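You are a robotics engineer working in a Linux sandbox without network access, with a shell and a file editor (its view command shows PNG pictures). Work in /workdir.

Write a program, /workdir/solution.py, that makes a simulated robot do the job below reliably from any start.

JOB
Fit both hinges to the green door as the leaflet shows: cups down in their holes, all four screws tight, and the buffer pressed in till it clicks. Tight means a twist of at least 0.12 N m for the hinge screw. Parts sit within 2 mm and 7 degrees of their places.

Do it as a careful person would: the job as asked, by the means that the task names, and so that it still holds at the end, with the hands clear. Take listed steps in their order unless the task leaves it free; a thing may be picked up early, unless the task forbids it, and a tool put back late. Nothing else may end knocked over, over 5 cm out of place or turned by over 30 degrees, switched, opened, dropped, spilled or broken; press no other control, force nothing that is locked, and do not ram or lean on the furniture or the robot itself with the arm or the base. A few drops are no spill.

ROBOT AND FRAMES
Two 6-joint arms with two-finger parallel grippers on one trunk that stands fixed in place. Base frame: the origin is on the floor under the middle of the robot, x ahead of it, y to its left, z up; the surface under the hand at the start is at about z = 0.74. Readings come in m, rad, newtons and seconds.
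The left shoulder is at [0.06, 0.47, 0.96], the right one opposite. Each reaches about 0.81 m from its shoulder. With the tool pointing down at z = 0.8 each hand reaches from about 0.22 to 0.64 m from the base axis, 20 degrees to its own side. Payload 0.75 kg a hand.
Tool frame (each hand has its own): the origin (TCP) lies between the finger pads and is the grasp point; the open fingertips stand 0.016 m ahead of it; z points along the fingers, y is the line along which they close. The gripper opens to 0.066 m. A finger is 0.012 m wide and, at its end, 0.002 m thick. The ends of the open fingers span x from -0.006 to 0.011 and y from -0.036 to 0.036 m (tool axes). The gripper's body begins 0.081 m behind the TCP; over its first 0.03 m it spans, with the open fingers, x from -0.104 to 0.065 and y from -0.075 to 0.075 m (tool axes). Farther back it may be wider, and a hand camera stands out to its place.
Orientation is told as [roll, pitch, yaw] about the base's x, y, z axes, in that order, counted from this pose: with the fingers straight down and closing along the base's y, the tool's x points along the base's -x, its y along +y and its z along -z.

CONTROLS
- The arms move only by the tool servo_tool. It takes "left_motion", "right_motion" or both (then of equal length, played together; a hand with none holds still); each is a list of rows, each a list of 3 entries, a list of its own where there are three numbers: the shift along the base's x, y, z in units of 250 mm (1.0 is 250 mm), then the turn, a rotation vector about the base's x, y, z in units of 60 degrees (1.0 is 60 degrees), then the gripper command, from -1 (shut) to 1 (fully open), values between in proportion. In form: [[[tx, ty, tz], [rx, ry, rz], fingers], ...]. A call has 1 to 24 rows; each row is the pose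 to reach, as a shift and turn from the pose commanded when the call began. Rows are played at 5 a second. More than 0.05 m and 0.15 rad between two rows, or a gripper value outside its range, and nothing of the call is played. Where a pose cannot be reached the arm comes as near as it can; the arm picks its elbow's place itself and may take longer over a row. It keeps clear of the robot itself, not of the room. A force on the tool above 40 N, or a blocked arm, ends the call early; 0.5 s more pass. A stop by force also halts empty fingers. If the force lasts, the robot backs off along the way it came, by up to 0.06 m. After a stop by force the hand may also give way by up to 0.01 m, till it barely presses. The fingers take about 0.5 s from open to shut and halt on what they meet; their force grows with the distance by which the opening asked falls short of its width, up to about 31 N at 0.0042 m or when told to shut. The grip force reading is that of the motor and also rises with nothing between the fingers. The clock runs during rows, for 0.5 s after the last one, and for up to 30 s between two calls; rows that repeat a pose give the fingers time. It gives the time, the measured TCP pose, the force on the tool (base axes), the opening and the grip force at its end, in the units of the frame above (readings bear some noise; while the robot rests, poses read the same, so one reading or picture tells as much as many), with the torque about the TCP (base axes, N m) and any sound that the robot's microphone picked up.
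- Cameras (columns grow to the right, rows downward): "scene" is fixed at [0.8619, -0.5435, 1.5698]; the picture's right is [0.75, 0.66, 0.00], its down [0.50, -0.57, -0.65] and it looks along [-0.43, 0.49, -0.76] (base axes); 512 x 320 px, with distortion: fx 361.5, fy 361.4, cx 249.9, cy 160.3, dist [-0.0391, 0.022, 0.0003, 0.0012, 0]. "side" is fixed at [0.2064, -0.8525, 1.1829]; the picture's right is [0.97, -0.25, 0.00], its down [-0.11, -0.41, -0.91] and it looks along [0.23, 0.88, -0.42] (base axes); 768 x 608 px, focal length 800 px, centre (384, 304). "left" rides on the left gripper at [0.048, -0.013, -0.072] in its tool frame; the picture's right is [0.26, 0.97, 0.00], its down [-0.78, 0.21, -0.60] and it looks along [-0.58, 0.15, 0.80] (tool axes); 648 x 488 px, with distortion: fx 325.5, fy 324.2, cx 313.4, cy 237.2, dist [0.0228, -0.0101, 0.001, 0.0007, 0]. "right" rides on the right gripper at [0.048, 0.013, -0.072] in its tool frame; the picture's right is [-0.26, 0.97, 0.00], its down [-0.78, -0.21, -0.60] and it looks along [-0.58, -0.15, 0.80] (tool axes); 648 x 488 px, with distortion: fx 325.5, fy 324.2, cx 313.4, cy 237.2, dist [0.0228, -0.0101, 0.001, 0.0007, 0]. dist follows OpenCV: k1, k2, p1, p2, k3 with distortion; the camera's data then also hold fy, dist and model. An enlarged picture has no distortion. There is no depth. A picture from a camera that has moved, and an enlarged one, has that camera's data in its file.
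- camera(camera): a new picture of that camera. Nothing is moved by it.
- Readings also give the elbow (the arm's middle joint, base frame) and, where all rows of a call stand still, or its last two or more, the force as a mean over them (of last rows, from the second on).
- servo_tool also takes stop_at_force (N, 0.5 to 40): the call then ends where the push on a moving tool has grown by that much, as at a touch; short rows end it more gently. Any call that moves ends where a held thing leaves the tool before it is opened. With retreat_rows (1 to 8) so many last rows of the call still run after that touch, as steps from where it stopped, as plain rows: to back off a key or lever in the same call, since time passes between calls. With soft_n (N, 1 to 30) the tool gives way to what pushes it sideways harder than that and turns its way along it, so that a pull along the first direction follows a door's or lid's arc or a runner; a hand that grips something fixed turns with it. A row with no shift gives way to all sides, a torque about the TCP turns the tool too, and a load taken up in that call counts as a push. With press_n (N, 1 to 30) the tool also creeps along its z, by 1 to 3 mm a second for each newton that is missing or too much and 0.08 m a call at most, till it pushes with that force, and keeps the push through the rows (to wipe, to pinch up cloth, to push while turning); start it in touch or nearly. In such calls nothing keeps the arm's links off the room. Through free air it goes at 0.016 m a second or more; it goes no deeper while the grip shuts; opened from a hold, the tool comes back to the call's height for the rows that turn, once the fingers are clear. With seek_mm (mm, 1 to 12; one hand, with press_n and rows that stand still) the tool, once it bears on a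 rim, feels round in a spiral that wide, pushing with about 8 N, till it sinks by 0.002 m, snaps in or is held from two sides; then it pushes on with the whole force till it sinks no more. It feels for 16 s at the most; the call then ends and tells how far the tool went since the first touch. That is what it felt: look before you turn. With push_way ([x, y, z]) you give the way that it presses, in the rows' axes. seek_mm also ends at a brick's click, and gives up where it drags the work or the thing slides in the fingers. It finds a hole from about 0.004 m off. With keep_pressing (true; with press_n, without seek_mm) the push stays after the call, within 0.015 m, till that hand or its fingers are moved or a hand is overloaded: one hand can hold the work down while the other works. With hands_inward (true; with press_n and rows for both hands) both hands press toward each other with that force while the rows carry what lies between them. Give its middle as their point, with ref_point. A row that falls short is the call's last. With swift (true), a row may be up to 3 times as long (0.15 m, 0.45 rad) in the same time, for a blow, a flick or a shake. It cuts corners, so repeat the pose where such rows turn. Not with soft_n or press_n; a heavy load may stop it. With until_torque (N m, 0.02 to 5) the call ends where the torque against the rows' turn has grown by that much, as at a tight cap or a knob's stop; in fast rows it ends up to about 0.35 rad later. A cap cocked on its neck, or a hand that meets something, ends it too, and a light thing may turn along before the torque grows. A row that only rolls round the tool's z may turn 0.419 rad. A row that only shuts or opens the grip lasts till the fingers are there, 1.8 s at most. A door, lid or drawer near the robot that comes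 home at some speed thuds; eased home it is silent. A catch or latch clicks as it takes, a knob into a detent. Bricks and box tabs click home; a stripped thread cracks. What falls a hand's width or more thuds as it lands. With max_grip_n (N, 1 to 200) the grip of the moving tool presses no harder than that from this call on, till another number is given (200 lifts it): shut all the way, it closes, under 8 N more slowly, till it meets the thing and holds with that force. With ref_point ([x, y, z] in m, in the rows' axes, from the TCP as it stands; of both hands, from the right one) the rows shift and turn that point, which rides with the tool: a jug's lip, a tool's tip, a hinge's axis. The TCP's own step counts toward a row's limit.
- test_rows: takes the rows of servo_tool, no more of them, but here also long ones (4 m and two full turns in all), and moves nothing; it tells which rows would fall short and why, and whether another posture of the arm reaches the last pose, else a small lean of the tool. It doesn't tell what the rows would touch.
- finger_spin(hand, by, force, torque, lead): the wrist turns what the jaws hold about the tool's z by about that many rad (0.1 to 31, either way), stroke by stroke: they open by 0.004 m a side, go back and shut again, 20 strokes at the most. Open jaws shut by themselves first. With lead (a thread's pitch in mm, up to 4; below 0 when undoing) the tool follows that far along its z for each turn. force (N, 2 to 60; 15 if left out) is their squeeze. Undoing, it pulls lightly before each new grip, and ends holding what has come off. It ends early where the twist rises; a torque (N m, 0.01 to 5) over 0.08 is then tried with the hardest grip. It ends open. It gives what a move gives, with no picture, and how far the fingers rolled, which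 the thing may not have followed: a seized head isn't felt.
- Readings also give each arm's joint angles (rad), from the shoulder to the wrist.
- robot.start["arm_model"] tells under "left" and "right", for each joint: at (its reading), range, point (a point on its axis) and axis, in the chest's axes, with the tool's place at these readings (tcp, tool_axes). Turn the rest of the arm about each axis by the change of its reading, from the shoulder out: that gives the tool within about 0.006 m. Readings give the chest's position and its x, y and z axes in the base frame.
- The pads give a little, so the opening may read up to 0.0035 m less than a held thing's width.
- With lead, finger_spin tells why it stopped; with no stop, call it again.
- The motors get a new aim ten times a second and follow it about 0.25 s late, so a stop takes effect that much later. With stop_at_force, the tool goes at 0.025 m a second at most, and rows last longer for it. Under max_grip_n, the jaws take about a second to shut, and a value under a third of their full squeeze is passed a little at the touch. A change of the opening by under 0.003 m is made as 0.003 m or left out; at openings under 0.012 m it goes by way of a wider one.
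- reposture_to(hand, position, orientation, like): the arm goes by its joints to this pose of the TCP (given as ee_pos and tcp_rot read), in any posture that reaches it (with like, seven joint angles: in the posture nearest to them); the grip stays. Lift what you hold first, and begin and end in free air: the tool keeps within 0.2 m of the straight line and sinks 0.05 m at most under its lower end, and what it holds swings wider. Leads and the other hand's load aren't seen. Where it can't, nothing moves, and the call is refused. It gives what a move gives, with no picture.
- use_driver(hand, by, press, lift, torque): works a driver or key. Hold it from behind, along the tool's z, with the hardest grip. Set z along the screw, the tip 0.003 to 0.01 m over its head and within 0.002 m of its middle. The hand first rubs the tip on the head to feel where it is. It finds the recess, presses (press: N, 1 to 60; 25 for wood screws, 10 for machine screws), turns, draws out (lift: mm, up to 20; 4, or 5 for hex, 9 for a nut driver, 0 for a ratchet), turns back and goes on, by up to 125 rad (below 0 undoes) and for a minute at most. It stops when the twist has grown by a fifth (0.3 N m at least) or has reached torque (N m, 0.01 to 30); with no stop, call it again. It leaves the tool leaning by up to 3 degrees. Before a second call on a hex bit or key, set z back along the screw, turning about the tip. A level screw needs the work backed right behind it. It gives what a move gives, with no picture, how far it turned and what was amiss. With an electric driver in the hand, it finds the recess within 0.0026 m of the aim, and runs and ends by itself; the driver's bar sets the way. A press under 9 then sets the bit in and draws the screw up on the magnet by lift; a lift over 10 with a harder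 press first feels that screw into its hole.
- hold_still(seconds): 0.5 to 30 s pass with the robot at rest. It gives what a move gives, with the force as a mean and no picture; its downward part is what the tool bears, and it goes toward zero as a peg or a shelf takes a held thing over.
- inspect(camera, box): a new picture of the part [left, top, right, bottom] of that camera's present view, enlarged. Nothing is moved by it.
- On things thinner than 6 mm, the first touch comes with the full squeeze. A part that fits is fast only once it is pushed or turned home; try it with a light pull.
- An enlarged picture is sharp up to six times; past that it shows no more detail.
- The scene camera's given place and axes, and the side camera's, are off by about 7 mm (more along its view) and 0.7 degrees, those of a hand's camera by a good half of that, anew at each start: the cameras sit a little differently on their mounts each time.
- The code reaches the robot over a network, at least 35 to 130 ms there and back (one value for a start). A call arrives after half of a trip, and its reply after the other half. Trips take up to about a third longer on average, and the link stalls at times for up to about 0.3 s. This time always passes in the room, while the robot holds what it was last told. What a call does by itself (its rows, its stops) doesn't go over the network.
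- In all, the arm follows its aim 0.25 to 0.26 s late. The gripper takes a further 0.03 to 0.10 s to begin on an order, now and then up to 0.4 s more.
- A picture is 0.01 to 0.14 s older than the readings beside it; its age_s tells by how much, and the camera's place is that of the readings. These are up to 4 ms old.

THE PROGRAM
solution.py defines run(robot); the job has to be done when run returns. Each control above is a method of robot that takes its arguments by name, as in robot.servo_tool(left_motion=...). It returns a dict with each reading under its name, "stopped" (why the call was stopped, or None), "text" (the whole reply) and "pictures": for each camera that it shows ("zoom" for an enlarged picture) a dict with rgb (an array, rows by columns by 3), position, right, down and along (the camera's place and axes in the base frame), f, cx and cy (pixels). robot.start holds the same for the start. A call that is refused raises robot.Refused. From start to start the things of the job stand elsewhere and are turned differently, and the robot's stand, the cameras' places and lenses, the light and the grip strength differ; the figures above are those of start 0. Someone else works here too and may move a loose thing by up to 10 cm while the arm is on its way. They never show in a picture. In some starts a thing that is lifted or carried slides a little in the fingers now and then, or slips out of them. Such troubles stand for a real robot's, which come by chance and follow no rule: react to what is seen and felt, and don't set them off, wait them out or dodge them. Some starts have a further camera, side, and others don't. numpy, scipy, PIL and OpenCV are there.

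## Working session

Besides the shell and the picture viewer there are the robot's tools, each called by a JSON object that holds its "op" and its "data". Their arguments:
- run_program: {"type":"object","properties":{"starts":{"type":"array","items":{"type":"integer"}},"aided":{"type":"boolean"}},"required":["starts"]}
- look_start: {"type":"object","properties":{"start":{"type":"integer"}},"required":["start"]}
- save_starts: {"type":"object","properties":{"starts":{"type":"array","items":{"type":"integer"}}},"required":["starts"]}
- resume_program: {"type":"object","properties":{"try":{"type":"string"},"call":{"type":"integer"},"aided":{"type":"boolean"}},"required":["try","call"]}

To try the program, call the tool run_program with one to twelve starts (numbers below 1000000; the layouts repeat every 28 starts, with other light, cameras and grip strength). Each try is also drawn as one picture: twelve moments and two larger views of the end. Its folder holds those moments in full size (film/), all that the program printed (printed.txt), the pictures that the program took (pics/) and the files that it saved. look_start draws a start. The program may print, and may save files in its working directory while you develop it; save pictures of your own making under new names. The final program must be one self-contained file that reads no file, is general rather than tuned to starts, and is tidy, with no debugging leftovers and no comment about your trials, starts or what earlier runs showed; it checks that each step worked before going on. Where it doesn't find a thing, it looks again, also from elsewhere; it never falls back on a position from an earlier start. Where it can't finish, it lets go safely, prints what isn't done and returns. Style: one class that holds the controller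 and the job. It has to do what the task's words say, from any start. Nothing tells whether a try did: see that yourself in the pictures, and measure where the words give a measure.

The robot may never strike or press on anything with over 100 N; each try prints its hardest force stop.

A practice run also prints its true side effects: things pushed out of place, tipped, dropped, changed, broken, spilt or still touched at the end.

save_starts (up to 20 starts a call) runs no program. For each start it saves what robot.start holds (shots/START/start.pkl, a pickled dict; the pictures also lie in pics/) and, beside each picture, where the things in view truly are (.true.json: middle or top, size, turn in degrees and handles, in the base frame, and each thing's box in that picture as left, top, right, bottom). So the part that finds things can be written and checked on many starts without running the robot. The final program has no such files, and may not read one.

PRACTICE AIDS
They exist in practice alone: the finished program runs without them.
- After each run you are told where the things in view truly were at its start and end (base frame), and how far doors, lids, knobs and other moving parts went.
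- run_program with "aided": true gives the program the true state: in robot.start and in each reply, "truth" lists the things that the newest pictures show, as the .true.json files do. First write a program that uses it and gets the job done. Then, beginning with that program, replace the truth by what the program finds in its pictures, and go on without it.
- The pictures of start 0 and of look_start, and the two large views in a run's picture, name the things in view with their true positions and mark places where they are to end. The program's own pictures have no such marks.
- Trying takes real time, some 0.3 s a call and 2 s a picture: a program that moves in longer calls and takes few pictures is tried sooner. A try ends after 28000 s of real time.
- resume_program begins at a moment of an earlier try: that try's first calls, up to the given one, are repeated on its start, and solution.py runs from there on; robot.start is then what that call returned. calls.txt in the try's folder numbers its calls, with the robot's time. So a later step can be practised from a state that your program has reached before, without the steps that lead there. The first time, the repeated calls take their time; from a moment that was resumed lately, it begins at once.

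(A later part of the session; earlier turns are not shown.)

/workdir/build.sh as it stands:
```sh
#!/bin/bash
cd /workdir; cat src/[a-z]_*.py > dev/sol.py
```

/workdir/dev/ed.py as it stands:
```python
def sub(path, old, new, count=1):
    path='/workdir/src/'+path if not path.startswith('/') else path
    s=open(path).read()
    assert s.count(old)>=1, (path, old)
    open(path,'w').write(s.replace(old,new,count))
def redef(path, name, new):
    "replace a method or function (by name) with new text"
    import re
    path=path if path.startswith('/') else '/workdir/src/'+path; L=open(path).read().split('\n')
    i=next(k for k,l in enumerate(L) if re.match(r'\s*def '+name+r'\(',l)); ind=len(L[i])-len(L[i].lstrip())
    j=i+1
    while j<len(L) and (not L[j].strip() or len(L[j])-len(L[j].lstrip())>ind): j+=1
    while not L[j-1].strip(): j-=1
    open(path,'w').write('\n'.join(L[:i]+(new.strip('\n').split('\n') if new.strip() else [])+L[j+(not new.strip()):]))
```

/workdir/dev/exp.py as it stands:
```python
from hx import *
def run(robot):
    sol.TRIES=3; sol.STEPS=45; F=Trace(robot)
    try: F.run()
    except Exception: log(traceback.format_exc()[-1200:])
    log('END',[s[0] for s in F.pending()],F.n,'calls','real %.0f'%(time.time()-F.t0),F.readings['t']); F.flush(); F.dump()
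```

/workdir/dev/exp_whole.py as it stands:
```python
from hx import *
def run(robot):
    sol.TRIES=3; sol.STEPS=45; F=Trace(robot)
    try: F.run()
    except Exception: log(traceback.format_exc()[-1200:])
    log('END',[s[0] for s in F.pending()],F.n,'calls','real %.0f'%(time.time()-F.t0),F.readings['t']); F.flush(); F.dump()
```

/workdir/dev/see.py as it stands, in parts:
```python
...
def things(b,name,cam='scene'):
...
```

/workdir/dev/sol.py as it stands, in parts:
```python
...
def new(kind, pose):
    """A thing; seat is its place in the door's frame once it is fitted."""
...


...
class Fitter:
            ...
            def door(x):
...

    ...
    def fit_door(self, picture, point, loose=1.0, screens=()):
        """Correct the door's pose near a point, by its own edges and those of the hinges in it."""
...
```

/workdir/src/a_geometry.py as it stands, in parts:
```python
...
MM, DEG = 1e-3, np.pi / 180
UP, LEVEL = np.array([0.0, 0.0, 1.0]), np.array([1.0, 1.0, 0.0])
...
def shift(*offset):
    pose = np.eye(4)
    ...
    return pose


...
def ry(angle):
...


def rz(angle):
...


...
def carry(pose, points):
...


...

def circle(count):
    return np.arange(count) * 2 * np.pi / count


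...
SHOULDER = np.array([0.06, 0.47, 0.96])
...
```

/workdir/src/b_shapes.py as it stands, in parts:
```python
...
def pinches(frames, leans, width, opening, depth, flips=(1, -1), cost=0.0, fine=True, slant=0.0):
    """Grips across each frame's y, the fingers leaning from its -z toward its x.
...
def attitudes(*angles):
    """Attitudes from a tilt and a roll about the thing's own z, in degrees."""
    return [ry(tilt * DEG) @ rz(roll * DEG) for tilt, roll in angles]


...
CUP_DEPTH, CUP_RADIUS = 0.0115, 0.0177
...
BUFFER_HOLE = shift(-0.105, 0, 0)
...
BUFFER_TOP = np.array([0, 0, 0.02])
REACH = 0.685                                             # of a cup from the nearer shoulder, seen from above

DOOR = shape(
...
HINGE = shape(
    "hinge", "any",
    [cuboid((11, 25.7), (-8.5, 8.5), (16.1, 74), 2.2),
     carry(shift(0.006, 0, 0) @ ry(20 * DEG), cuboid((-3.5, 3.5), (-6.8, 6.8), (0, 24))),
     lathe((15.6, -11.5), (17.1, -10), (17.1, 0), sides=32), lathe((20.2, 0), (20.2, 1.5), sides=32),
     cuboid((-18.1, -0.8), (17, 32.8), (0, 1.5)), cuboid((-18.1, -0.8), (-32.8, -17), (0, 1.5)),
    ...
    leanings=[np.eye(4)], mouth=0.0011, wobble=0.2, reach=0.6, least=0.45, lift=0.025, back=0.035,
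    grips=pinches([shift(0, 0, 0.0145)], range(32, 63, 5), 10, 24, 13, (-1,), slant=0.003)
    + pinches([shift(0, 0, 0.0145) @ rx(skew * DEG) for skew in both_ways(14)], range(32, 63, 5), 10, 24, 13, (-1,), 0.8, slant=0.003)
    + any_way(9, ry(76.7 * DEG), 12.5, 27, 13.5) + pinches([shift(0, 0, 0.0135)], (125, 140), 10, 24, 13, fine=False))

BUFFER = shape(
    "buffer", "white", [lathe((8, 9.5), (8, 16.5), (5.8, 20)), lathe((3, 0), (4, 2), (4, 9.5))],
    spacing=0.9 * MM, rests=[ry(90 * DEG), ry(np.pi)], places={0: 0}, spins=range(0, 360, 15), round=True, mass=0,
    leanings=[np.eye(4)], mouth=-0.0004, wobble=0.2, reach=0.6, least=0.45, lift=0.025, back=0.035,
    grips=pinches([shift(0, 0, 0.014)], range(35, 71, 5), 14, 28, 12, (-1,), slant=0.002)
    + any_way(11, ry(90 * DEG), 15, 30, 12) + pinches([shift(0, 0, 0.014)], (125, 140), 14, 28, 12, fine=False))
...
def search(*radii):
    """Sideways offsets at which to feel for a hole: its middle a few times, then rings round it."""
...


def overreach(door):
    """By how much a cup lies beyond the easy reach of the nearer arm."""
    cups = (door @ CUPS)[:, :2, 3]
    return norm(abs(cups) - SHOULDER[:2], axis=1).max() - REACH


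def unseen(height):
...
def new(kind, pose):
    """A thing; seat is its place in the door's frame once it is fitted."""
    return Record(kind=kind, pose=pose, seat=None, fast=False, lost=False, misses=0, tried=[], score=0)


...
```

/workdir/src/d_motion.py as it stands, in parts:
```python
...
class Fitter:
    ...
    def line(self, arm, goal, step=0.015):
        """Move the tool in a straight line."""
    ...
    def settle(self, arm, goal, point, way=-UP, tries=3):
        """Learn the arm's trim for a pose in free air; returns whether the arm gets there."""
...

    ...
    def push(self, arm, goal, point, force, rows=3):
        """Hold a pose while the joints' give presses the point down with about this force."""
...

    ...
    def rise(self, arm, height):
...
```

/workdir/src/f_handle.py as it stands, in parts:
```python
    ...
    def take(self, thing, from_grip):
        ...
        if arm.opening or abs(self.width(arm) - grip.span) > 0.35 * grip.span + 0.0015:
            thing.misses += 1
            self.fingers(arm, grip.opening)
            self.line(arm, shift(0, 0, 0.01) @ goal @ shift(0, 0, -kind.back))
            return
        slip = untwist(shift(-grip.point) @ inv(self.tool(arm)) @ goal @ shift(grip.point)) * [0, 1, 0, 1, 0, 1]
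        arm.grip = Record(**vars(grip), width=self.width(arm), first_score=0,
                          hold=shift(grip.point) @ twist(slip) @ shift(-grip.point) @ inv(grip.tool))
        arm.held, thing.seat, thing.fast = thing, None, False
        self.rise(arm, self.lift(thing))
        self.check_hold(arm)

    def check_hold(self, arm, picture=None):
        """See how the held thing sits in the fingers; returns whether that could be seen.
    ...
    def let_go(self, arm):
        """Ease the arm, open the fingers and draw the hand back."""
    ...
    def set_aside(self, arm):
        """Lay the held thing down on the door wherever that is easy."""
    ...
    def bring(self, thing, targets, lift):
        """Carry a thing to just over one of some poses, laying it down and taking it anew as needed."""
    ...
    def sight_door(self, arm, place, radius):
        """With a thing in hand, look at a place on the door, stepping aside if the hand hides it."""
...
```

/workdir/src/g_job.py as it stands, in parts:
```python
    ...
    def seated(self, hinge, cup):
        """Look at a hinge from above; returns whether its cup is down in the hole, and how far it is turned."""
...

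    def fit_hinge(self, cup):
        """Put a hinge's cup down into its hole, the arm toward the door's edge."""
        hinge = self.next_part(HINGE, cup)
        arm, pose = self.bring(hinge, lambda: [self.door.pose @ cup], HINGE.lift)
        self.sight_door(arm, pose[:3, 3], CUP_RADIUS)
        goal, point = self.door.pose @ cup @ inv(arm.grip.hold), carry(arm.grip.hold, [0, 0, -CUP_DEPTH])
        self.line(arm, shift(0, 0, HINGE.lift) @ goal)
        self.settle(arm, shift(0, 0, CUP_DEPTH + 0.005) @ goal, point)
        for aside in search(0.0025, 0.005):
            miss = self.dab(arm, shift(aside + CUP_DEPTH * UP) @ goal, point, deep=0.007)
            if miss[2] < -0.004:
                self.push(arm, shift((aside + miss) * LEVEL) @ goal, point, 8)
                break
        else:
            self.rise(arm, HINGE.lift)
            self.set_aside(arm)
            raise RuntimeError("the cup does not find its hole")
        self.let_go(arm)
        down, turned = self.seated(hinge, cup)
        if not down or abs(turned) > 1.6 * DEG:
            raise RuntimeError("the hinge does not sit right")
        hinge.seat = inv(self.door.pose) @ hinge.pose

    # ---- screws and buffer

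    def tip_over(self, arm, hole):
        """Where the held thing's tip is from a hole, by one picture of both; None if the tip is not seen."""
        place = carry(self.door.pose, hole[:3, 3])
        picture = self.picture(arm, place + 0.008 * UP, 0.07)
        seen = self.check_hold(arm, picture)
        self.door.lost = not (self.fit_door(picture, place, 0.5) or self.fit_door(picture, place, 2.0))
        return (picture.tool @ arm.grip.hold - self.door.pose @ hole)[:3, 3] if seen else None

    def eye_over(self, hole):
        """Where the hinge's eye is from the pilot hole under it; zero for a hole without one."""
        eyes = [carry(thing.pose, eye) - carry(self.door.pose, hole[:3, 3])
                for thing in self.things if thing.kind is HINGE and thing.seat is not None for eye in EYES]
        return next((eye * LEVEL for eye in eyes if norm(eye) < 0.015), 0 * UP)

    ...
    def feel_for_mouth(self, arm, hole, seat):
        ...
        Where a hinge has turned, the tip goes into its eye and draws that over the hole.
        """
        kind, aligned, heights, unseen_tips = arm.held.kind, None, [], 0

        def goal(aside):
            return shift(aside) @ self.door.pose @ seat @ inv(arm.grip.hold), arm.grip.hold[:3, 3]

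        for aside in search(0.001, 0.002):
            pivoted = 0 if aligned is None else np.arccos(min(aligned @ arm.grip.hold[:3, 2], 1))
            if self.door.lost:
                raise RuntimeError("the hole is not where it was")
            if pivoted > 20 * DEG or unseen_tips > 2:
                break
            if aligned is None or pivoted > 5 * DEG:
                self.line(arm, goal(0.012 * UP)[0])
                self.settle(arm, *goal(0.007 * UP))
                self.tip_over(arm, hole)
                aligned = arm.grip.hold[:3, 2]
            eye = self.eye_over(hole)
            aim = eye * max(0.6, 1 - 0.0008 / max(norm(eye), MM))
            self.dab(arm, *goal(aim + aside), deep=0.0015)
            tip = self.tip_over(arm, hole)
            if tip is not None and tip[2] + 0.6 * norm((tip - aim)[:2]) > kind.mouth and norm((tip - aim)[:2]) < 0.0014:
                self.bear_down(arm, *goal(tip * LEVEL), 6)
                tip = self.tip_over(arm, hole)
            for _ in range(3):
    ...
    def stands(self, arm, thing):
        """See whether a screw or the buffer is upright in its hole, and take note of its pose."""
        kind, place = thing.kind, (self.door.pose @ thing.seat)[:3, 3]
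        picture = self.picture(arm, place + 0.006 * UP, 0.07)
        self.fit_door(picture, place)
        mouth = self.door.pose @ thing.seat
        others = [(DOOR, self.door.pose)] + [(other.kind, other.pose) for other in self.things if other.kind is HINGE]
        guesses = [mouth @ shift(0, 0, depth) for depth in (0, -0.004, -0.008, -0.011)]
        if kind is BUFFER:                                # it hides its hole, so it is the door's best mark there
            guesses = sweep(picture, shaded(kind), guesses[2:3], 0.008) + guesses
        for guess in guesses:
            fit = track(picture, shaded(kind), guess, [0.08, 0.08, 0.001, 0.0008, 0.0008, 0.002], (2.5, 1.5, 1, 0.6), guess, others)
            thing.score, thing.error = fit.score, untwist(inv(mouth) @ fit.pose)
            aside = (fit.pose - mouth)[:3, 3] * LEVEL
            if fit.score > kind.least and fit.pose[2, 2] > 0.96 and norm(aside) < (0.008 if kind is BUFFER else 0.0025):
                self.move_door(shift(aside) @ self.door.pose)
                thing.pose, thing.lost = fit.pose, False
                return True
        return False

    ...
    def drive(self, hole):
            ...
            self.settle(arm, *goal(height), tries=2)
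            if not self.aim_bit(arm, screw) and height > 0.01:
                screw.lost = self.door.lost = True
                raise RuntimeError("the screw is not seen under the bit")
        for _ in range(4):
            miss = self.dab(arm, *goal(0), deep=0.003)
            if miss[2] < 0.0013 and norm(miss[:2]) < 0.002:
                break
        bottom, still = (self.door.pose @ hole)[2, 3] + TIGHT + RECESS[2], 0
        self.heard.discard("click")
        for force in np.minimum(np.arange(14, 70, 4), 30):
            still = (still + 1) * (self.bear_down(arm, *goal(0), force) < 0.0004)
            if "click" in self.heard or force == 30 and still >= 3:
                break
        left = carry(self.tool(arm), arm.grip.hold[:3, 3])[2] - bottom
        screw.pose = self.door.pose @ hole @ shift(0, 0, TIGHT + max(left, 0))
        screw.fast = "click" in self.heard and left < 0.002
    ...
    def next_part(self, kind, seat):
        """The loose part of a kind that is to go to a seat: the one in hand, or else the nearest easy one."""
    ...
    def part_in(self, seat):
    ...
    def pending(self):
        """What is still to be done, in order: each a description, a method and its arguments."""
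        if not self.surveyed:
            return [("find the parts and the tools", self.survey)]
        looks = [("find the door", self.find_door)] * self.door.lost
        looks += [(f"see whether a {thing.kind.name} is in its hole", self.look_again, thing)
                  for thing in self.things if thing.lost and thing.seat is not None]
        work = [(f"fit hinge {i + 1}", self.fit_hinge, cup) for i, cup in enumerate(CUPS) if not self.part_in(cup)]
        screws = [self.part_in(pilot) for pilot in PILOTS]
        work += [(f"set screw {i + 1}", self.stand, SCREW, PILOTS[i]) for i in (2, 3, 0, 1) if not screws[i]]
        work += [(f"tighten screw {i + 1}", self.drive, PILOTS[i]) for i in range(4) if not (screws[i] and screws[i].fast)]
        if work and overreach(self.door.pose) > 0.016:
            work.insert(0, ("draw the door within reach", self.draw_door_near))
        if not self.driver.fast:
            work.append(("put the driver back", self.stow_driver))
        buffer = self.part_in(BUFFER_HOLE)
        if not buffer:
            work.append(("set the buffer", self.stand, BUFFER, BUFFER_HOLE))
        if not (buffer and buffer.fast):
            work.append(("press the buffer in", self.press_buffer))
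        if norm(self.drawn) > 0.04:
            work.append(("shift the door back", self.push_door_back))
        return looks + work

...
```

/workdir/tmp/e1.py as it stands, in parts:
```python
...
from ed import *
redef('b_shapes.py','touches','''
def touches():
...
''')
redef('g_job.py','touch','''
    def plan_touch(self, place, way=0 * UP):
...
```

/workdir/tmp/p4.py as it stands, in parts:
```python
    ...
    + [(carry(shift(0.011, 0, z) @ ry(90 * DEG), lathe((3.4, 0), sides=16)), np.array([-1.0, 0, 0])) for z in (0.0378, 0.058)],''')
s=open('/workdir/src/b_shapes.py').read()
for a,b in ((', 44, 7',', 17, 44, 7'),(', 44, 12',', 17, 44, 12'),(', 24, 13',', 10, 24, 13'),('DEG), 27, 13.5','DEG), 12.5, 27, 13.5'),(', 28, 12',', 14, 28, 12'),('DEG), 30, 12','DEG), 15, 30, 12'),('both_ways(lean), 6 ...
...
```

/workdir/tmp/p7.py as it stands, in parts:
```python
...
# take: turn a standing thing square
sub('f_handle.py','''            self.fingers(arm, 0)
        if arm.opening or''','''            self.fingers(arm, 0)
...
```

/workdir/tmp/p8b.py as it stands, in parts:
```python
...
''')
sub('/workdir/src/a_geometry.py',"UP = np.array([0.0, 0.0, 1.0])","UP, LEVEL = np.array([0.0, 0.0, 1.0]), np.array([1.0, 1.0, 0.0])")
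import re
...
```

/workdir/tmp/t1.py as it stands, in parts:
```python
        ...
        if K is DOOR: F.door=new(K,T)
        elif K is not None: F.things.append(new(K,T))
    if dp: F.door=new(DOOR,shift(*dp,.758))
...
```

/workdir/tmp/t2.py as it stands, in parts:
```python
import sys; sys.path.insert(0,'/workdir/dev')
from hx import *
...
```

```bash
cd /workdir; cat dev/t3.py; cat src/c_vision.py
```

```text
from hx import *
import sys
DOORS={4:(.505,0),25:(.555,-.1)}
DRV={8:(.76,-.33,-106),23:(.68,-.25,-90)}
def world(s):
    F=offline([[],[]]); F.joints=lambda arm:PARKED
    for t in truths(s):
        K,T=true_pose(t)
        if K is DOOR: F.door=Record(kind=K,pose=T)
        elif K and not any(o.kind is K and norm(o.pose[:3,3]-T[:3,3])<.01 for o in F.things): F.things.append(Record(kind=K,pose=T,misses=0))
    if F.door is None: F.door=Record(kind=DOOR,pose=shift(*DOORS[s],.758))
    if s in DRV: F.things.append(Record(kind=DRIVER,pose=shift(*DRV[s][:2],.746)@rz((DRV[s][2]+90)*DEG),misses=0))
    d=[t for t in F.things if t.kind is DRIVER][0]
    F.things+=[Record(kind=TOOL_BLOCK,pose=d.pose),Record(kind=LEAFLET,pose=shift(F.door.pose[0,3]+.21,F.door.pose[1,3]+.04,TABLE))]
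    return F
def best(F,t,targets,lift):
    pl,fp,fg=F.prospects(t,targets,lift)
    pose=canonical(t.kind,t.pose); j,c=F.grip_costs(t,rolled(pose,t.kind.spins if abs(pose[2,2])>.9 else [0]),F.lift(t),F.obstacles(t))
    return '%.1f'%(c+fg[:,None]).min()
if __name__=='__main__':
  for s in map(int,sys.argv[1:]):
    F=world(s); t0=time.time(); out=[mm(F.door.pose[:2,3]),'over %.0f'%(overreach(F.door.pose)*1e3)]
    if overreach(F.door.pose)>.016:
        ways=[np.array([x,y,0]) for x in np.arange(-0.055,0.001,0.005) for y in np.arange(-0.1,0.101,0.005)]
        F.door.pose=shift(min(ways,key=lambda w:8*max(overreach(shift(w)@F.door.pose),0)+norm(w)))@F.door.pose
    D=F.door.pose
    H=[t for t in F.things if t.kind is HINGE]
    out+=['H']+['/'.join(best(F,h,(D@c)[None],.035) for c in CUPS) for h in H]
    for h,c in zip(H,CUPS): h.pose=D@c
    eyes=[D@c@shift(e) for c in CUPS for e in EYES]
    out+=['S']+['/'.join(best(F,t,rolled(e),.025) for e in (eyes[0],eyes[2])) for t in F.things if t.kind is SCREW][:2]
    out+=['B']+[best(F,t,rolled(D@BUFFER_HOLE),.025) for t in F.things if t.kind is BUFFER]
    out+=['D']+['/'.join(best(F,t,rolled(shift(0,0,.009)@e),DRAW) for e in eyes) for t in F.things if t.kind is DRIVER]
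    print(s,*out,'%.0fs'%(time.time()-t0),flush=True)
# ------------------------------------------------------------------------------------ vision

FINGER = (((-2.5, 10), (-0.7, 3), 17), ((-22, 24), (-0.7, 25), -35), ((-27, 29), (0, 30), -62))
CELL, CORNER = 0.005, np.array([0.15, -0.85])             # the plan of the table is a grid of such cells
PLAN = CORNER + CELL * np.dstack(np.meshgrid(np.arange(190), np.arange(340), indexing="ij"))


def project(picture, points):
    local = carry(inv(picture.pose), points)
    return local[..., :2] / np.maximum(local[..., 2:], 1e-3) * picture.f + picture.centre


def sight_lines(picture, pixels):
    flat = (np.asarray(pixels, float) - picture.centre) / picture.f
    return np.concatenate([flat, np.ones_like(flat[..., :1])], -1) @ picture.pose[:3, :3].T


def on_level(picture, pixels, level):
    lines, eye = sight_lines(picture, pixels), picture.pose[:3, 3]
    return eye + lines * (level - eye[2]) / np.minimum(lines[..., 2:], -1e-3)


def scale(picture, points):
    """Pixels per metre at points."""
    return picture.f / np.maximum(carry(inv(picture.pose), points)[..., 2], 0.02)


def sample(image, pixels, nearest_pixel=False):
    pixels = np.clip(pixels, -9, 9999).astype(np.float32)
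    flat = pixels.reshape(len(pixels), -1, 2)
    values = cv2.remap(image, flat[..., 0], flat[..., 1], cv2.INTER_NEAREST if nearest_pixel else cv2.INTER_LINEAR)
    return values.reshape(pixels.shape[:-1] + image.shape[2:])


def hidden(points, eye, screens):
    """Which points lie behind or within one of the convex solids, given by their planes."""
    result = np.zeros(len(points), bool)
    for planes in screens:
        height, rate = points @ planes[:, :3].T + planes[:, 3], (eye - points) @ planes[:, :3].T
        cross = -height / np.where(abs(rate) < 1e-12, 1e-12, rate)
        result |= np.where(rate < 0, cross, 0).max(1) < np.where(rate >= 0, cross, 1).min(1)
    return result


def cached(function):
    """Work a picture's derived image out once."""
    def wrapper(picture, *arguments):
        key = (function.__name__, *arguments)
        if key not in picture.cache:
            picture.cache[key] = function(picture, *arguments)
        return picture.cache[key]
    return wrapper


def finger_solids(tool, opening):
    finger = MM * np.array([[x, y, z] for xs, ys, z in FINGER for x in xs for y in ys]) + [0, opening / 2, 0]
    return [ConvexHull(carry(tool, finger * [1, side, 1])).equations for side in (1, -1)]


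@cached
def unhindered(picture):
    """Mask of the pixels that the fingers do not cover."""
    rows, columns = picture.rgb.shape[:2]
    grid = np.dstack(np.meshgrid(np.arange(2, columns, 4), np.arange(2, rows, 4)))
    eye = picture.pose[:3, 3]
    covered = hidden(eye + 0.3 * sight_lines(picture, grid).reshape(-1, 3), eye, picture.blinds)
    return cv2.resize((~covered).reshape(grid.shape[:2]).astype(np.float32), (columns, rows))


@cached
def tones(picture):
    """Green over red, green over blue and brightness, as logarithms."""
    r, g, b = np.moveaxis(np.log(cv2.GaussianBlur(picture.rgb.astype(np.float32), (0, 0), 1.0) + 12), 2, 0)
    return np.dstack([g - r, g - b, (r + g + b) / 3])


@cached
def coloured(picture, look):
    """How well each pixel has a large thing's colour, judged against the table's."""
    a, b, v = np.moveaxis(tones(picture) - picture.tint, 2, 0)
    mask = {"green": (a > 0.2) & (v > -0.3), "white": (a > 0.06) & (b < -0.1) & (v > -0.1),
            "orange": (a < -0.35) & (b > 0.3), "yellow": (a > -0.3) & (b > 0.55),
            "tan": (abs(a) < 0.08) * (abs(b - 0.06) < 0.12) * np.clip(v / 0.4, 0, 1)}[look].astype(np.float32)
    if look == "orange":                                  # the handle's black pads count as well
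        mask = cv2.morphologyEx(cv2.medianBlur(mask, 5), cv2.MORPH_CLOSE, np.ones((31, 31)))
    return mask


@cached
def salience(picture, look, size):
    """How much each pixel looks like a small thing on bare wood or on the door."""
    dots = scale(picture, on_level(picture, np.array(picture.rgb.shape[1::-1]) / 2, TABLE))
    covered = unhindered(picture) < 0.99
    tone = (tones(picture) - picture.tint)[tuple(distance_transform_edt(covered, return_indices=True)[1])]
    coarse = np.clip(tone * 100 + 128, 0, 255).astype(np.uint8)
    ground = (cv2.medianBlur(coarse, min(int(0.03 * dots) * 2 + 3, 201)) - 128.0) / 100
    (a, b, v), (da, db, dv) = np.moveaxis(ground, 2, 0), np.moveaxis(tone - ground, 2, 0)
    wood, door = (abs(a - 0.02) < 0.1) & (abs(b) < 0.13) & (v > -0.6), (a > 0.18) & (b > -0.18) & (v > -0.1)
    measure = {"brass": (wood | door) * (a + da > -0.25) * db / 0.3,
               "white": (wood | door) * (b + db < -0.1) * np.minimum(dv / 0.3, -db / 0.05),
               "orange": coloured(picture, "orange"),
               "any": wood * (da - db - 0.03) / 0.1 + door * (abs(dv) - 0.1) / 0.3}[look]
    return cv2.GaussianBlur((np.clip(measure, 0, 1) * ~covered).astype(np.float32), (0, 0), size * dots / 7)


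@cached
def slopes(picture, look):
    """Gradients of the channels in which a thing of this look stands out."""
    mix = {"any": [[0, 0, 1], [2.2, 0, 0], [0, 1.5, 0]], "green": [[2, 0, 0.6]], "brass": [[0, 0.8, 0]],
           "white": [[0, -1, 0.8]], "tan": [[0, 0, 1]]}[look]
    channels = np.dstack([tones(picture) @ np.float32(row) for row in mix])
    return [cv2.Sobel(channels, -1, *order).reshape(channels.shape) / 8 for order in ((1, 0), (0, 1))]


def contrast(look, dx, dy, nx, ny):
    """Strength of an edge with outward normal nx, ny; a thing is brighter than its surroundings in its look."""
    across, along = dx * nx + dy * ny, dy * nx - dx * ny
    strength = np.sqrt(np.maximum((across ** 2 - 3 * along ** 2).sum(-1), 0))
    return strength if look == "any" else strength * (across[..., 0] < 0)


def edges(picture, kind, pose):
    """Indices, pixels and outward normals of the edge points that face the camera."""
    eye = picture.pose[:3, 3]
    toward = carry(inv(pose), eye) - kind.points
    first, second = (toward * kind.first).sum(1) > 0, (toward * kind.second).sum(1) > 0
    index = np.flatnonzero((first != second) | (first & kind.sharp))
    if kind.flat:
        pixels = project(picture, carry(pose, kind.points[index]))
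        index = index[((pixels > -20) & (pixels < np.add(picture.rgb.shape[1::-1], 20))).all(1)]
    index = index[~hidden(skin(kind, pose, index), eye, solids(kind, pose))]
    pixels, along, out = (project(picture, carry(pose, kind.points[index] + 0.1 * MM * way))
                          for way in (0, kind.along[index], kind.outward[index]))
    normals = (along - pixels)[:, ::-1] * [1, -1]
    length = norm(normals, axis=1)
    normals *= (np.sign((normals * (out - pixels)).sum(1)) / (length + 1e-12))[:, None]
    dots = scale(picture, carry(pose, kind.points[index]))
    keep = np.flatnonzero(length > 0.03 * MM * dots)
    cell = kind.spacing * (np.median(dots) if len(dots) else 1)
    keep = keep[np.unique(np.round(np.c_[pixels[keep] / cell, normals[keep]]) @ [1e6, 1e2, 3, 1], return_index=True)[1]]
    return index[keep], pixels[keep], normals[keep]


def skin(kind, pose, index):
    """Edge points lifted just off a thing's surface."""
    return carry(pose, kind.points[index] + 0.25 * MM * (kind.first[index] + kind.second[index]))


def solids(kind, pose):
    return [planes @ inv(pose) for planes in kind.planes]


def track(picture, kind, pose, doubt, windows=(3, 2, 1, 0.6), about=None, others=()):
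    """Pull a pose onto the picture's edges, which are sought within ever narrower windows (mm).

    doubt holds the prior spread of turn and shift in the frame about.  Returns the pose, the
    share of the edges that is in sight, the share of those that fit (score), their number and
    the information matrix of the fit.
    """
    about = shift(carry(pose, kind.middle)) if about is None else about
    inner, x, prior = inv(about) @ pose, np.zeros(6), np.diag(np.asarray(doubt, float) ** -2)
    screens = [planes for other in others for planes in solids(*other)]
    for window in windows:
        index, pixels, normals = edges(picture, kind, about @ twist(x) @ inner)
        shown = len(index) and (sample(unhindered(picture), pixels) > 0.99) & ~hidden(
            skin(kind, about @ twist(x) @ inner, index), picture.pose[:3, 3], screens)
        if np.sum(shown) < 12:
            return Record(pose=pose, score=0, share=0, count=0, information=0 * prior)
        dots = np.median(scale(picture, carry(pose, kind.points[index])))
        reach = max(window * MM * dots, 2)
        steps = np.arange(-np.ceil(reach) - 1, np.ceil(reach) + 2)
        probes = pixels[:, None] + steps[:, None] * normals[:, None]
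        strength = contrast(kind.look, *(sample(d, probes) for d in slopes(picture, kind.look)),
                            normals[:, :1, None], normals[:, 1:, None])
        middle = strength[:, 1:-1]
        peaks = ((middle >= strength[:, :-2]) & (middle > strength[:, 2:]) & (middle > 0.016)
                 & (sample(unhindered(picture), probes[:, 1:-1]) > 0.99))
        merit = peaks * middle ** 0.5 * np.exp(-0.7 * (steps[1:-1] / reach) ** 2)
        found = np.flatnonzero(shown & peaks.any(1))
        best = merit[found].argmax(1)
        a, b, c = (strength[found, best + k] for k in range(3))
        targets = pixels[found] + normals[found] * (steps[best + 1] + 0.5 * (a - c) / (a - 2 * b + c))[:, None]

        def misses(x):
            points = carry(about @ twist(x) @ inner, kind.points[index[found]])
            return ((project(picture, points) - targets) * normals[found]).sum(1)

        for tightness in (0.8, 0.5, 0.35):
            miss = misses(x)
            jac = np.array([(misses(x + 1e-6 * d) - miss) / 1e-6 for d in np.eye(6)]).T
            weights = (1 + (miss / (reach * tightness)) ** 2) ** -2 / (2.0 + (0.7 * MM * dots) ** 2)
            information = jac.T @ (jac * weights[:, None])
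            x = x - np.linalg.solve(information + prior, jac.T @ (weights * miss) + prior @ x)
    fitting, weights = found[abs(misses(x)) < max(0.3 * MM * dots, 0.9)], kind.weights[index]
    return Record(pose=about @ twist(x) @ inner, count=len(fitting), information=information,
                  score=weights[fitting].sum() / max(weights[shown].sum(), 20), share=shown.mean())


def sweep(picture, kind, poses, reach, keep=4):
    """Slide each pose on its level to where its edges fit best, and return the best few."""
    dots = scale(picture, carry(poses[0], kind.middle))
    factor = min(1, 130 / kind.size / dots, 1 / (0.3 * MM * dots))
    small = Record(rgb=cv2.resize(picture.rgb, None, fx=factor, fy=factor, interpolation=cv2.INTER_AREA),
                   f=picture.f * factor, centre=(picture.centre + 0.5) * factor - 0.5, pose=picture.pose, cache={})
    rows, columns = small.rgb.shape[:2]
    shown, pad, maps = cv2.resize(unhindered(picture), (columns, rows)) > 0.99, int(reach * dots * factor) + 1, []
    for angle in circle(16):
        edge = contrast(kind.look, *slopes(small, kind.look), np.cos(angle), np.sin(angle)) * shown
        edge = cv2.dilate(np.minimum(edge / 0.06, 1).astype(np.float32), np.ones((3, 3)))
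        maps.append(np.pad(edge - 0.7 * cv2.blur(edge, (15, 15)), pad))
    results = []
    for pose in poses:
        _, pixels, normals = edges(small, kind, pose)
        votes = np.zeros((2 * pad + 1, 2 * pad + 1), np.float32)
        for i in np.linspace(0, len(pixels) - 1, min(150, len(pixels))).astype(int):
            x, y = np.round(pixels[i]).astype(int)
            if 0 <= x < columns and 0 <= y < rows:
                angle = round(np.arctan2(normals[i, 1], normals[i, 0]) * 8 / np.pi) % 16
                votes += maps[angle][y:y + 2 * pad + 1, x:x + 2 * pad + 1]
        _, best, _, at = cv2.minMaxLoc(votes)
        middle = carry(pose, kind.middle)
        moved = on_level(small, project(small, middle) + at - pad, middle[2])
        results.append((best / min(150, len(pixels) + 1), shift(moved - middle) @ pose))
    return [pose for _, pose in sorted(results, key=lambda result: -result[0])[:keep]]


def is_orange(picture, pose):
    """One if the driver's handle at this pose would cover mostly orange pixels, else less."""
    pixels = project(picture, carry(pose, HANDLE))
    seen = sample(unhindered(picture), pixels)
    return min(2 * seen @ sample(coloured(picture, "orange"), pixels) / max(seen.sum(), 6), 1)


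def table_tint(pictures, sides):
    """The table's colour, seen beside the door."""
    bare = np.array([[x, y * side, TABLE] for side in sides
                     for x in np.arange(0.4, 0.7, 0.01) for y in np.arange(0.3, 0.55, 0.01)])
    return np.median(np.vstack([sample(tones(p), project(p, bare))[sample(unhindered(p), project(p, bare)) > 0.99]
                                for p in pictures]), 0)


def stamp(pictures, look, inside, outside, headings, allowed=True, against=1.0):
    """Score and pose on the table of a large thing whose inside points have its colour and outside points not."""
    layers = {}
    for height in set(np.round(np.r_[inside[:, 2], outside[:, 2]], 2)):
        pixels = [project(p, np.dstack([PLAN, np.full(PLAN.shape[:2], TABLE + height)])) for p in pictures]
        seen = [sample(unhindered(p), at) for p, at in zip(pictures, pixels)]
        votes = sum(s * ((1 + against) * sample(coloured(p, look), at) - against) for p, at, s in zip(pictures, pixels, seen))
        layers[height] = np.pad(votes / (sum(seen) + 0.8), 60)
    best, (rows, columns) = (-np.inf, None), PLAN.shape[:2]
    for angle in headings:
        total = np.zeros((rows, columns), np.float32)
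        for points, weight in ((inside, 0.6 / len(inside)), (outside, -0.4 / max(len(outside), 1))):
            for x, y, z in carry(rz(angle), points):
                i, j = round(x / CELL) + 60, round(y / CELL) + 60
                total += weight * layers[np.round(z, 2)][i:i + rows, j:j + columns]
        _, score, _, (j, i) = cv2.minMaxLoc(cv2.blur(total, (2, 2)) * allowed)
        if score > best[0]:
            best = score, shift(PLAN[i, j] - CELL / 2, TABLE) @ rz(angle)
    return best


def face(low, high, step=0.02):
    """Points on a rectangle between two corners, which may rise with x, and points just round it."""
    def grid(margin):
        xs, ys = (np.linspace(a - margin, b + margin, int((b - a) / step) + 2) for a, b in zip(low[:2], high[:2]))
        return np.array([[[x, y, np.interp(x, (low[0], high[0]), (low[2], high[2]))] for y in ys] for x in xs])
    rim = grid(0.012)
    return grid(-0.006).reshape(-1, 3), np.vstack([rim[0], rim[-1], rim[:, 0], rim[:, -1]])
```

```bash
cd /workdir; cat > tmp/e2.py <<'E'
import sys; sys.path.insert(0,'/workdir/dev')
from ed import *
redef('b_shapes.py','overreach','''
def overreach(door):
    """By how much a cup, or the wrist of a hand that puts a hinge into it, lies beyond the nearer arm's easy reach."""
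    return max(norm(abs(carry(door @ cup, point)[:2]) - SHOULDER[:2]) - reach
               for cup in CUPS for point, reach in ((0 * UP, 0.685), ([-0.18, 0, 0], 0.551)))
''')
sub('b_shapes.py',"REACH = 0.685                                             # of a cup from the nearer shoulder, seen from above\n","")
sub('b_shapes.py',"pinches([shift(0, 0, 0.0145)], range(32, 63, 5), 10, 24, 13, (-1,), slant=0.003)","pinches([shift(0, 0, 0.0145)], range(32, 53, 5), 10, 24, 13, (-1,), slant=0.006)")
sub('b_shapes.py',"range(32, 63, 5), 10, 24, 13, (-1,), 0.8, slant=0.003)","range(32, 53, 5), 10, 24, 13, (-1,), 0.8, slant=0.006)")
sub('b_shapes.py',"pinches([shift(0, 0, 0.0135)], (125, 140), 10, 24, 13, fine=False)","pinches([shift(0, 0, 0.005)], (125, 140), 4.5, 24, 13, fine=False)")
redef('g_job.py','fit_hinge','''
    def fit_hinge(self, cup):
        """Put a hinge's cup down into its hole, the arm toward the door's edge."""
        hinge = self.next_part(HINGE, cup)
        arm, pose = self.bring(hinge, lambda: [self.door.pose @ cup], HINGE.lift)
        self.sight_door(arm, pose[:3, 3], CUP_RADIUS)
        if not self.feel_for_cup(arm, cup):
            self.rise(arm, HINGE.lift)
            self.set_aside(arm)
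            raise RuntimeError("the cup does not find its hole")
        self.let_go(arm)
        down, turned = self.seated(hinge, cup)
        if not down or abs(turned) > 1.6 * DEG:
            raise RuntimeError("the hinge does not sit right")
        hinge.seat = inv(self.door.pose) @ hinge.pose

    def feel_for_cup(self, arm, cup):
        """Dab the held hinge at a hole and press it down once it sinks in; returns whether it did."""
        first, aligned = arm.grip.hold, None

        def goal(aside):
            return shift(aside) @ self.door.pose @ cup @ inv(arm.grip.hold), carry(arm.grip.hold, -CUP_DEPTH * UP)

        self.line(arm, goal(HINGE.lift * UP)[0])
        for aside in search(0.0025, 0.005):
            self.check_hold(arm)
            if tilt(first, arm.grip.hold) > 20 * DEG:
                break
            if aligned is None or tilt(aligned, arm.grip.hold) > 4 * DEG:
                self.line(arm, goal((CUP_DEPTH + 0.01) * UP)[0])
                self.settle(arm, *goal((CUP_DEPTH + 0.005) * UP))
                aligned = arm.grip.hold
            miss = self.dab(arm, *goal(aside + CUP_DEPTH * UP), deep=0.007)
            if miss[2] < -0.004:
                self.push(arm, *goal((aside + miss) * LEVEL), 8)
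                return True
        return False
''')
sub('a_geometry.py','def circle(','''def tilt(a, b):
    """Angle between the z axes of two poses."""
    return np.arccos(min(a[:3, 2] @ b[:3, 2], 1))


def circle(''')
sub('g_job.py',"np.arccos(min(aligned @ arm.grip.hold[:3, 2], 1))","tilt(aligned, arm.grip.hold)")
sub('g_job.py',"aligned = arm.grip.hold[:3, 2]","aligned = arm.grip.hold")
redef('g_job.py','tip_over','''
    def close_up(self, arm, hole):
        """A picture of a hole and of all the flange that lies on it."""
        cup = min((cup[:3, 3] for cup in CUPS + [BUFFER_HOLE]), key=lambda middle: norm(middle - hole[:3, 3]))
        return self.picture(arm, carry(self.door.pose, 0.3 * hole[:3, 3] + 0.7 * cup) + 0.008 * UP, 0.075)

    def tip_over(self, arm, hole):
        """Where the held thing's tip is from a hole, by one picture of both; None if the tip is not seen."""
        place, picture = carry(self.door.pose, hole[:3, 3]), self.close_up(arm, hole)
        seen = self.check_hold(arm, picture)
        if arm.held.kind is BUFFER:                       # it may hide its hole, the only mark nearby
            self.fit_door(picture, place, 0.5)
        else:
            self.door.lost = not (self.fit_door(picture, place, 0.5) or self.fit_door(picture, place, 2.0))
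        return (picture.tool @ arm.grip.hold - self.door.pose @ hole)[:3, 3] if seen else None
''')
sub('g_job.py',"picture = self.picture(arm, place + 0.006 * UP, 0.07)","picture = self.close_up(arm, thing.seat)")
sub('g_job.py',"guesses = [mouth @ shift(0, 0, depth) for depth in (0, -0.004, -0.008, -0.011)]","guesses = [mouth @ shift(0, 0, depth) for depth in (0, -0.004, -0.008, -0.011) if depth > -0.005 or thing.pushed or kind is BUFFER]")
sub('g_job.py',"""        bottom, still = (self.door.pose""","""        screw.pushed = True
        bottom, still = (self.door.pose""")
sub('f_handle.py',"arm.held, thing.seat, thing.fast = thing, None, False","arm.held, thing.seat, thing.fast, thing.pushed = thing, None, False, False")
sub('b_shapes.py',"fast=False, lost=False","pushed=False, fast=False, lost=False")
sub('g_job.py',"if work and overreach(self.door.pose) > 0.016:","if work and overreach(self.door.pose) > (0.016 if not self.drawn.any() or self.part_in(CUPS[0]) else 0.008):")
s=open('/workdir/src/a_geometry.py').read()
s=open('/workdir/src/b_shapes.py').read().replace("tilt, roll in angles","lean, roll in angles").replace("[ry(tilt * DEG) @ rz(roll * DEG) for lean","[ry(lean * DEG) @ rz(roll * DEG) for lean")
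open('/workdir/src/b_shapes.py','w').write(s)
E
python3 tmp/e2.py; grep -n '\btilt\b' src/*.py | cut -c1-170
```

```text
src/a_geometry.py:75:def tilt(a, b):
src/b_shapes.py:92:    """Attitudes from a tilt and a roll about the thing's own z, in degrees."""
src/b_shapes.py:180:          (0.42, 0.22, -45, 5, 2.3))                      # for the left arm: x, y, azimuth, tilt, wrist roll
src/b_shapes.py:181:CLOSER = ((0.08, 0.1, 50, 0), (0.05, 0, 45, 2.4), (-0.06, 0.08, 30, -2.4))     # on the door: x, y, tilt, wrist roll
src/b_shapes.py:222:        tilt = np.cross(pose[:3, :3] @ rest[2, :3], UP)
src/b_shapes.py:223:        if norm(tilt) < kind.wobble and pose[2, :3] @ rest[2, :3] > 0:
src/b_shapes.py:224:            return shift(middle) @ turn(tilt) @ shift(-middle) @ pose
src/e_look.py:41:        """Cost and posture of the best view of a point between the open fingertips; the first tilt is the best."""
src/e_look.py:183:        def fits(poses, tilt, height):
src/e_look.py:184:            doubt = np.r_[tilt, tilt, 0.15, 0.005, 0.005, height] * loose
src/e_look.py:338:            for x, y, azimuth, tilt, roll in SURVEY:
src/e_look.py:339:                self.add_view(arm, [x, y * arm.side, TABLE], 0.42, [tilt], [azimuth], roll)
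src/e_look.py:344:            for x, y, tilt, roll in CLOSER:
src/e_look.py:345:                self.add_view(arm, carry(self.door.pose, [x, y * arm.side, 0]), 0.3, [tilt, tilt - 10, tilt + 10], range(-90, 1, 15), roll)
src/g_job.py:120:            if tilt(first, arm.grip.hold) > 20 * DEG:
src/g_job.py:122:            if aligned is None or tilt(aligned, arm.grip.hold) > 4 * DEG:
src/g_job.py:185:            pivoted = 0 if aligned is None else tilt(aligned, arm.grip.hold)
```

```bash
cd /workdir; sed -i 's/def tilt(a, b)/def angle_between(a, b)/' src/a_geometry.py; sed -i 's/tilt(first/angle_between(first/; s/tilt(aligned/angle_between(aligned/' src/g_job.py; cat > tmp/e3.py <<'E'
import sys; sys.path.insert(0,'/workdir/dev')
from ed import *
sub('g_job.py',"        guesses = [mouth @ shift(0, 0, depth) for depth in (0, -0.004, -0.008, -0.011) if depth > -0.005 or thing.pushed or kind is BUFFER]",
"""        sunk = thing.pushed or kind is BUFFER
        guesses = [mouth @ shift(0, 0, depth) for depth in ((0, -0.004, -0.008, -0.011) if sunk else (0,))]""")
sub('g_job.py',"[0.08, 0.08, 0.001, 0.0008, 0.0008, 0.002], (2.5","[0.08, 0.08, 0.001, 0.0008, 0.0008, 0.002 if sunk else 0.0007], (2.5")
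E
python3 tmp/e3.py; ./build.sh; cd dev; python3 - <<'E'
from ed import *
sub('/workdir/dev/t3.py',"F.things.append(Record(kind=K,pose=T,misses=0))","F.things.append(new(K,T))")
sub('/workdir/dev/t3.py',"""        ways=[np.array([x,y,0]) for x in np.arange(-0.055,0.001,0.005) for y in np.arange(-0.1,0.101,0.005)]""","""        ways=[np.array([x,y,0]) for x in np.arange(-0.075,0.001,0.005) for y in np.arange(-0.1,0.101,0.005)]""")
sub('/workdir/dev/t3.py',"8:(.76,-.33,-106)","8:(.76,-.33,-106)")
E
(python3 t3.py 0 1 2 3 4 5 6 7 8 9 10 11 12 13 > ../tmp/o1.txt 2>&1 &  python3 t3.py 14 15 16 17 18 19 20 21 22 23 24 25 26 27 > ../tmp/o2.txt 2>&1; wait); cat ../tmp/o1.txt ../tmp/o2.txt | tr -s ' '
```

```text
0 [555. 0.] over 14 H 6.5/6.6 6.7/2.5 S 1.8/8.1 4.1/8.5 B 2.1 D 1.1/1.1/6.2/6.1 15s
1 [ 455. -100.] over 7 H 5.2/1.8 1.0/1.9 S 2.5/2.6 1.6/1.6 B 5.2 D 0.9/0.9/1.0/1.0 24s
2 [505. 100.] over 37 H 6.1/0.7 6.1/1.4 S inf/inf inf/inf B 1.7 D 1.0/1.1/4.8/4.8 23s
3 [455. 100.] over 7 H 6.6/1.9 6.3/0.5 S 6.2/6.3 6.3/6.6 B 2.4 D 1.0/1.1/4.2/4.1 25s
4 [505. 0.] over -29 H 5.6/0.9 6.0/6.1 S 3.2/7.4 1.6/2.8 B 1.9 D 1.0/1.0/2.8/5.1 22s
5 [505. 0.] over -29 H 5.7/1.7 5.7/1.8 S 5.4/7.4 1.3/6.8 B 2.6 D 1.1/1.1/2.9/4.4 21s
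6 [505. -50.] over -0 H 5.4/1.6 6.2/6.5 S 2.8/7.6 1.4/7.4 B 1.4 D 1.0/1.0/1.2/2.7 21s
7 [455. 100.] over 7 H 6.4/0.5 6.3/0.6 S 6.4/6.5 3.5/2.3 B 6.4 D 1.4/1.4/4.6/4.6 27s
8 [605. -50.] over 83 H 5.7/5.8 6.0/1.3 S inf/inf 2.0/7.6 B 7.5 D 1.2/1.2/7.1/7.1 15s
9 [505. 0.] over -29 H 5.5/0.8 5.5/0.9 S 2.0/6.9 3.2/6.8 B 6.2 D 1.0/1.0/2.8/4.4 20s
10 [455. 100.] over 7 H 6.5/0.6 6.4/0.6 S 6.4/6.5 4.2/6.2 B 3.2 D 1.0/1.0/4.3/4.2 24s
11 [505. 0.] over -29 H 5.7/2.4 6.1/5.9 S 1.4/6.8 1.8/6.9 B 5.6 D 1.0/1.0/2.8/4.9 20s
12 [505. 50.] over -0 H 6.2/0.7 6.3/1.6 S 1.7/6.6 6.1/6.6 B 2.4 D 1.3/1.3/5.4/5.3 22s
13 [505. 0.] over -29 H 5.9/1.2 5.6/2.1 S 2.4/7.0 4.5/2.6 B 3.5 D 1.0/1.1/2.9/4.7 22s
14 [505. 50.] over -0 H 6.2/5.5 6.2/0.8 S 6.8/6.9 6.7/7.1 B 3.1 D 1.1/1.1/4.6/4.6 20s
15 [505. 50.] over -0 H 6.3/5.7 6.2/5.3 S 1.6/6.6 2.9/6.6 B 2.1 D 1.1/1.1/4.7/4.7 20s
16 [505. 50.] over -0 H 6.5/1.0 6.2/0.9 S 2.8/6.6 2.2/6.6 B inf D 1.1/1.1/5.4/5.4 22s
17 [505. 50.] over -0 H 6.4/0.8 6.8/6.1 S 6.1/6.6 1.5/6.5 B 2.5 D 1.1/1.2/4.8/4.8 21s
18 [505. 0.] over -29 H 5.5/0.8 5.8/5.7 S 5.9/6.9 3.5/7.4 B 7.0 D 1.1/1.1/2.9/4.4 22s
19 [555. 0.] over 14 H 6.7/2.6 6.7/1.9 S 1.6/7.9 2.0/8.1 B 6.7 D 1.1/1.2/6.3/6.2 17s
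20 [ 505. -100.] over 37 H 2.5/2.2 5.1/1.6 S inf/inf 2.3/3.6 B inf D 1.0/1.0/1.1/1.2 21s
21 [505. 50.] over -0 H 6.2/0.8 7.9/5.6 S 1.6/6.6 1.4/6.4 B 5.6 D 1.1/1.1/4.7/4.7 23s
22 [ 505. -100.] over 37 H 5.7/2.4 5.5/1.6 S 1.5/2.6 2.0/2.5 B 5.9 D 1.0/1.0/1.1/1.2 23s
23 [505. 50.] over -0 H 6.1/0.7 6.1/5.3 S 6.2/6.6 7.0/7.0 B 6.1 D 1.1/1.1/4.8/4.8 20s
24 [505. 0.] over -29 H 5.6/5.6 5.8/1.9 S 1.6/6.9 1.4/6.9 B 1.9 D 1.0/1.1/2.9/4.6 21s
25 [ 555. -100.] over 70 H 5.4/6.2 5.6/6.5 S 6.0/7.6 2.6/8.7 B 5.4 D 1.0/1.1/1.3/2.8 19s
26 [505. 50.] over -0 H 6.4/1.8 6.2/3.2 S 3.1/6.7 2.6/6.6 B 5.8 D 1.1/1.1/4.7/4.6 21s
27 [505. 50.] over -0 H 6.2/0.9 6.2/0.8 S 3.0/6.7 1.6/6.7 B 1.8 D 1.1/1.1/4.6/4.6 22s
```

```bash
cd /workdir; python3 - <<'E'
import sys; sys.path.insert(0,'/workdir/dev')
from ed import *
sub('g_job.py',"(0.016 if not self.drawn.any() or self.part_in(CUPS[0]) else 0.008)","(0.025 if self.part_in(CUPS[0]) else 0.011)")
E
./build.sh; sed -i 's/TRIES=3; sol.STEPS=45/TRIES=4; sol.STEPS=50/' dev/exp_whole.py; cp dev/exp_whole.py dev/exp.py
```

```text
(no output)
```

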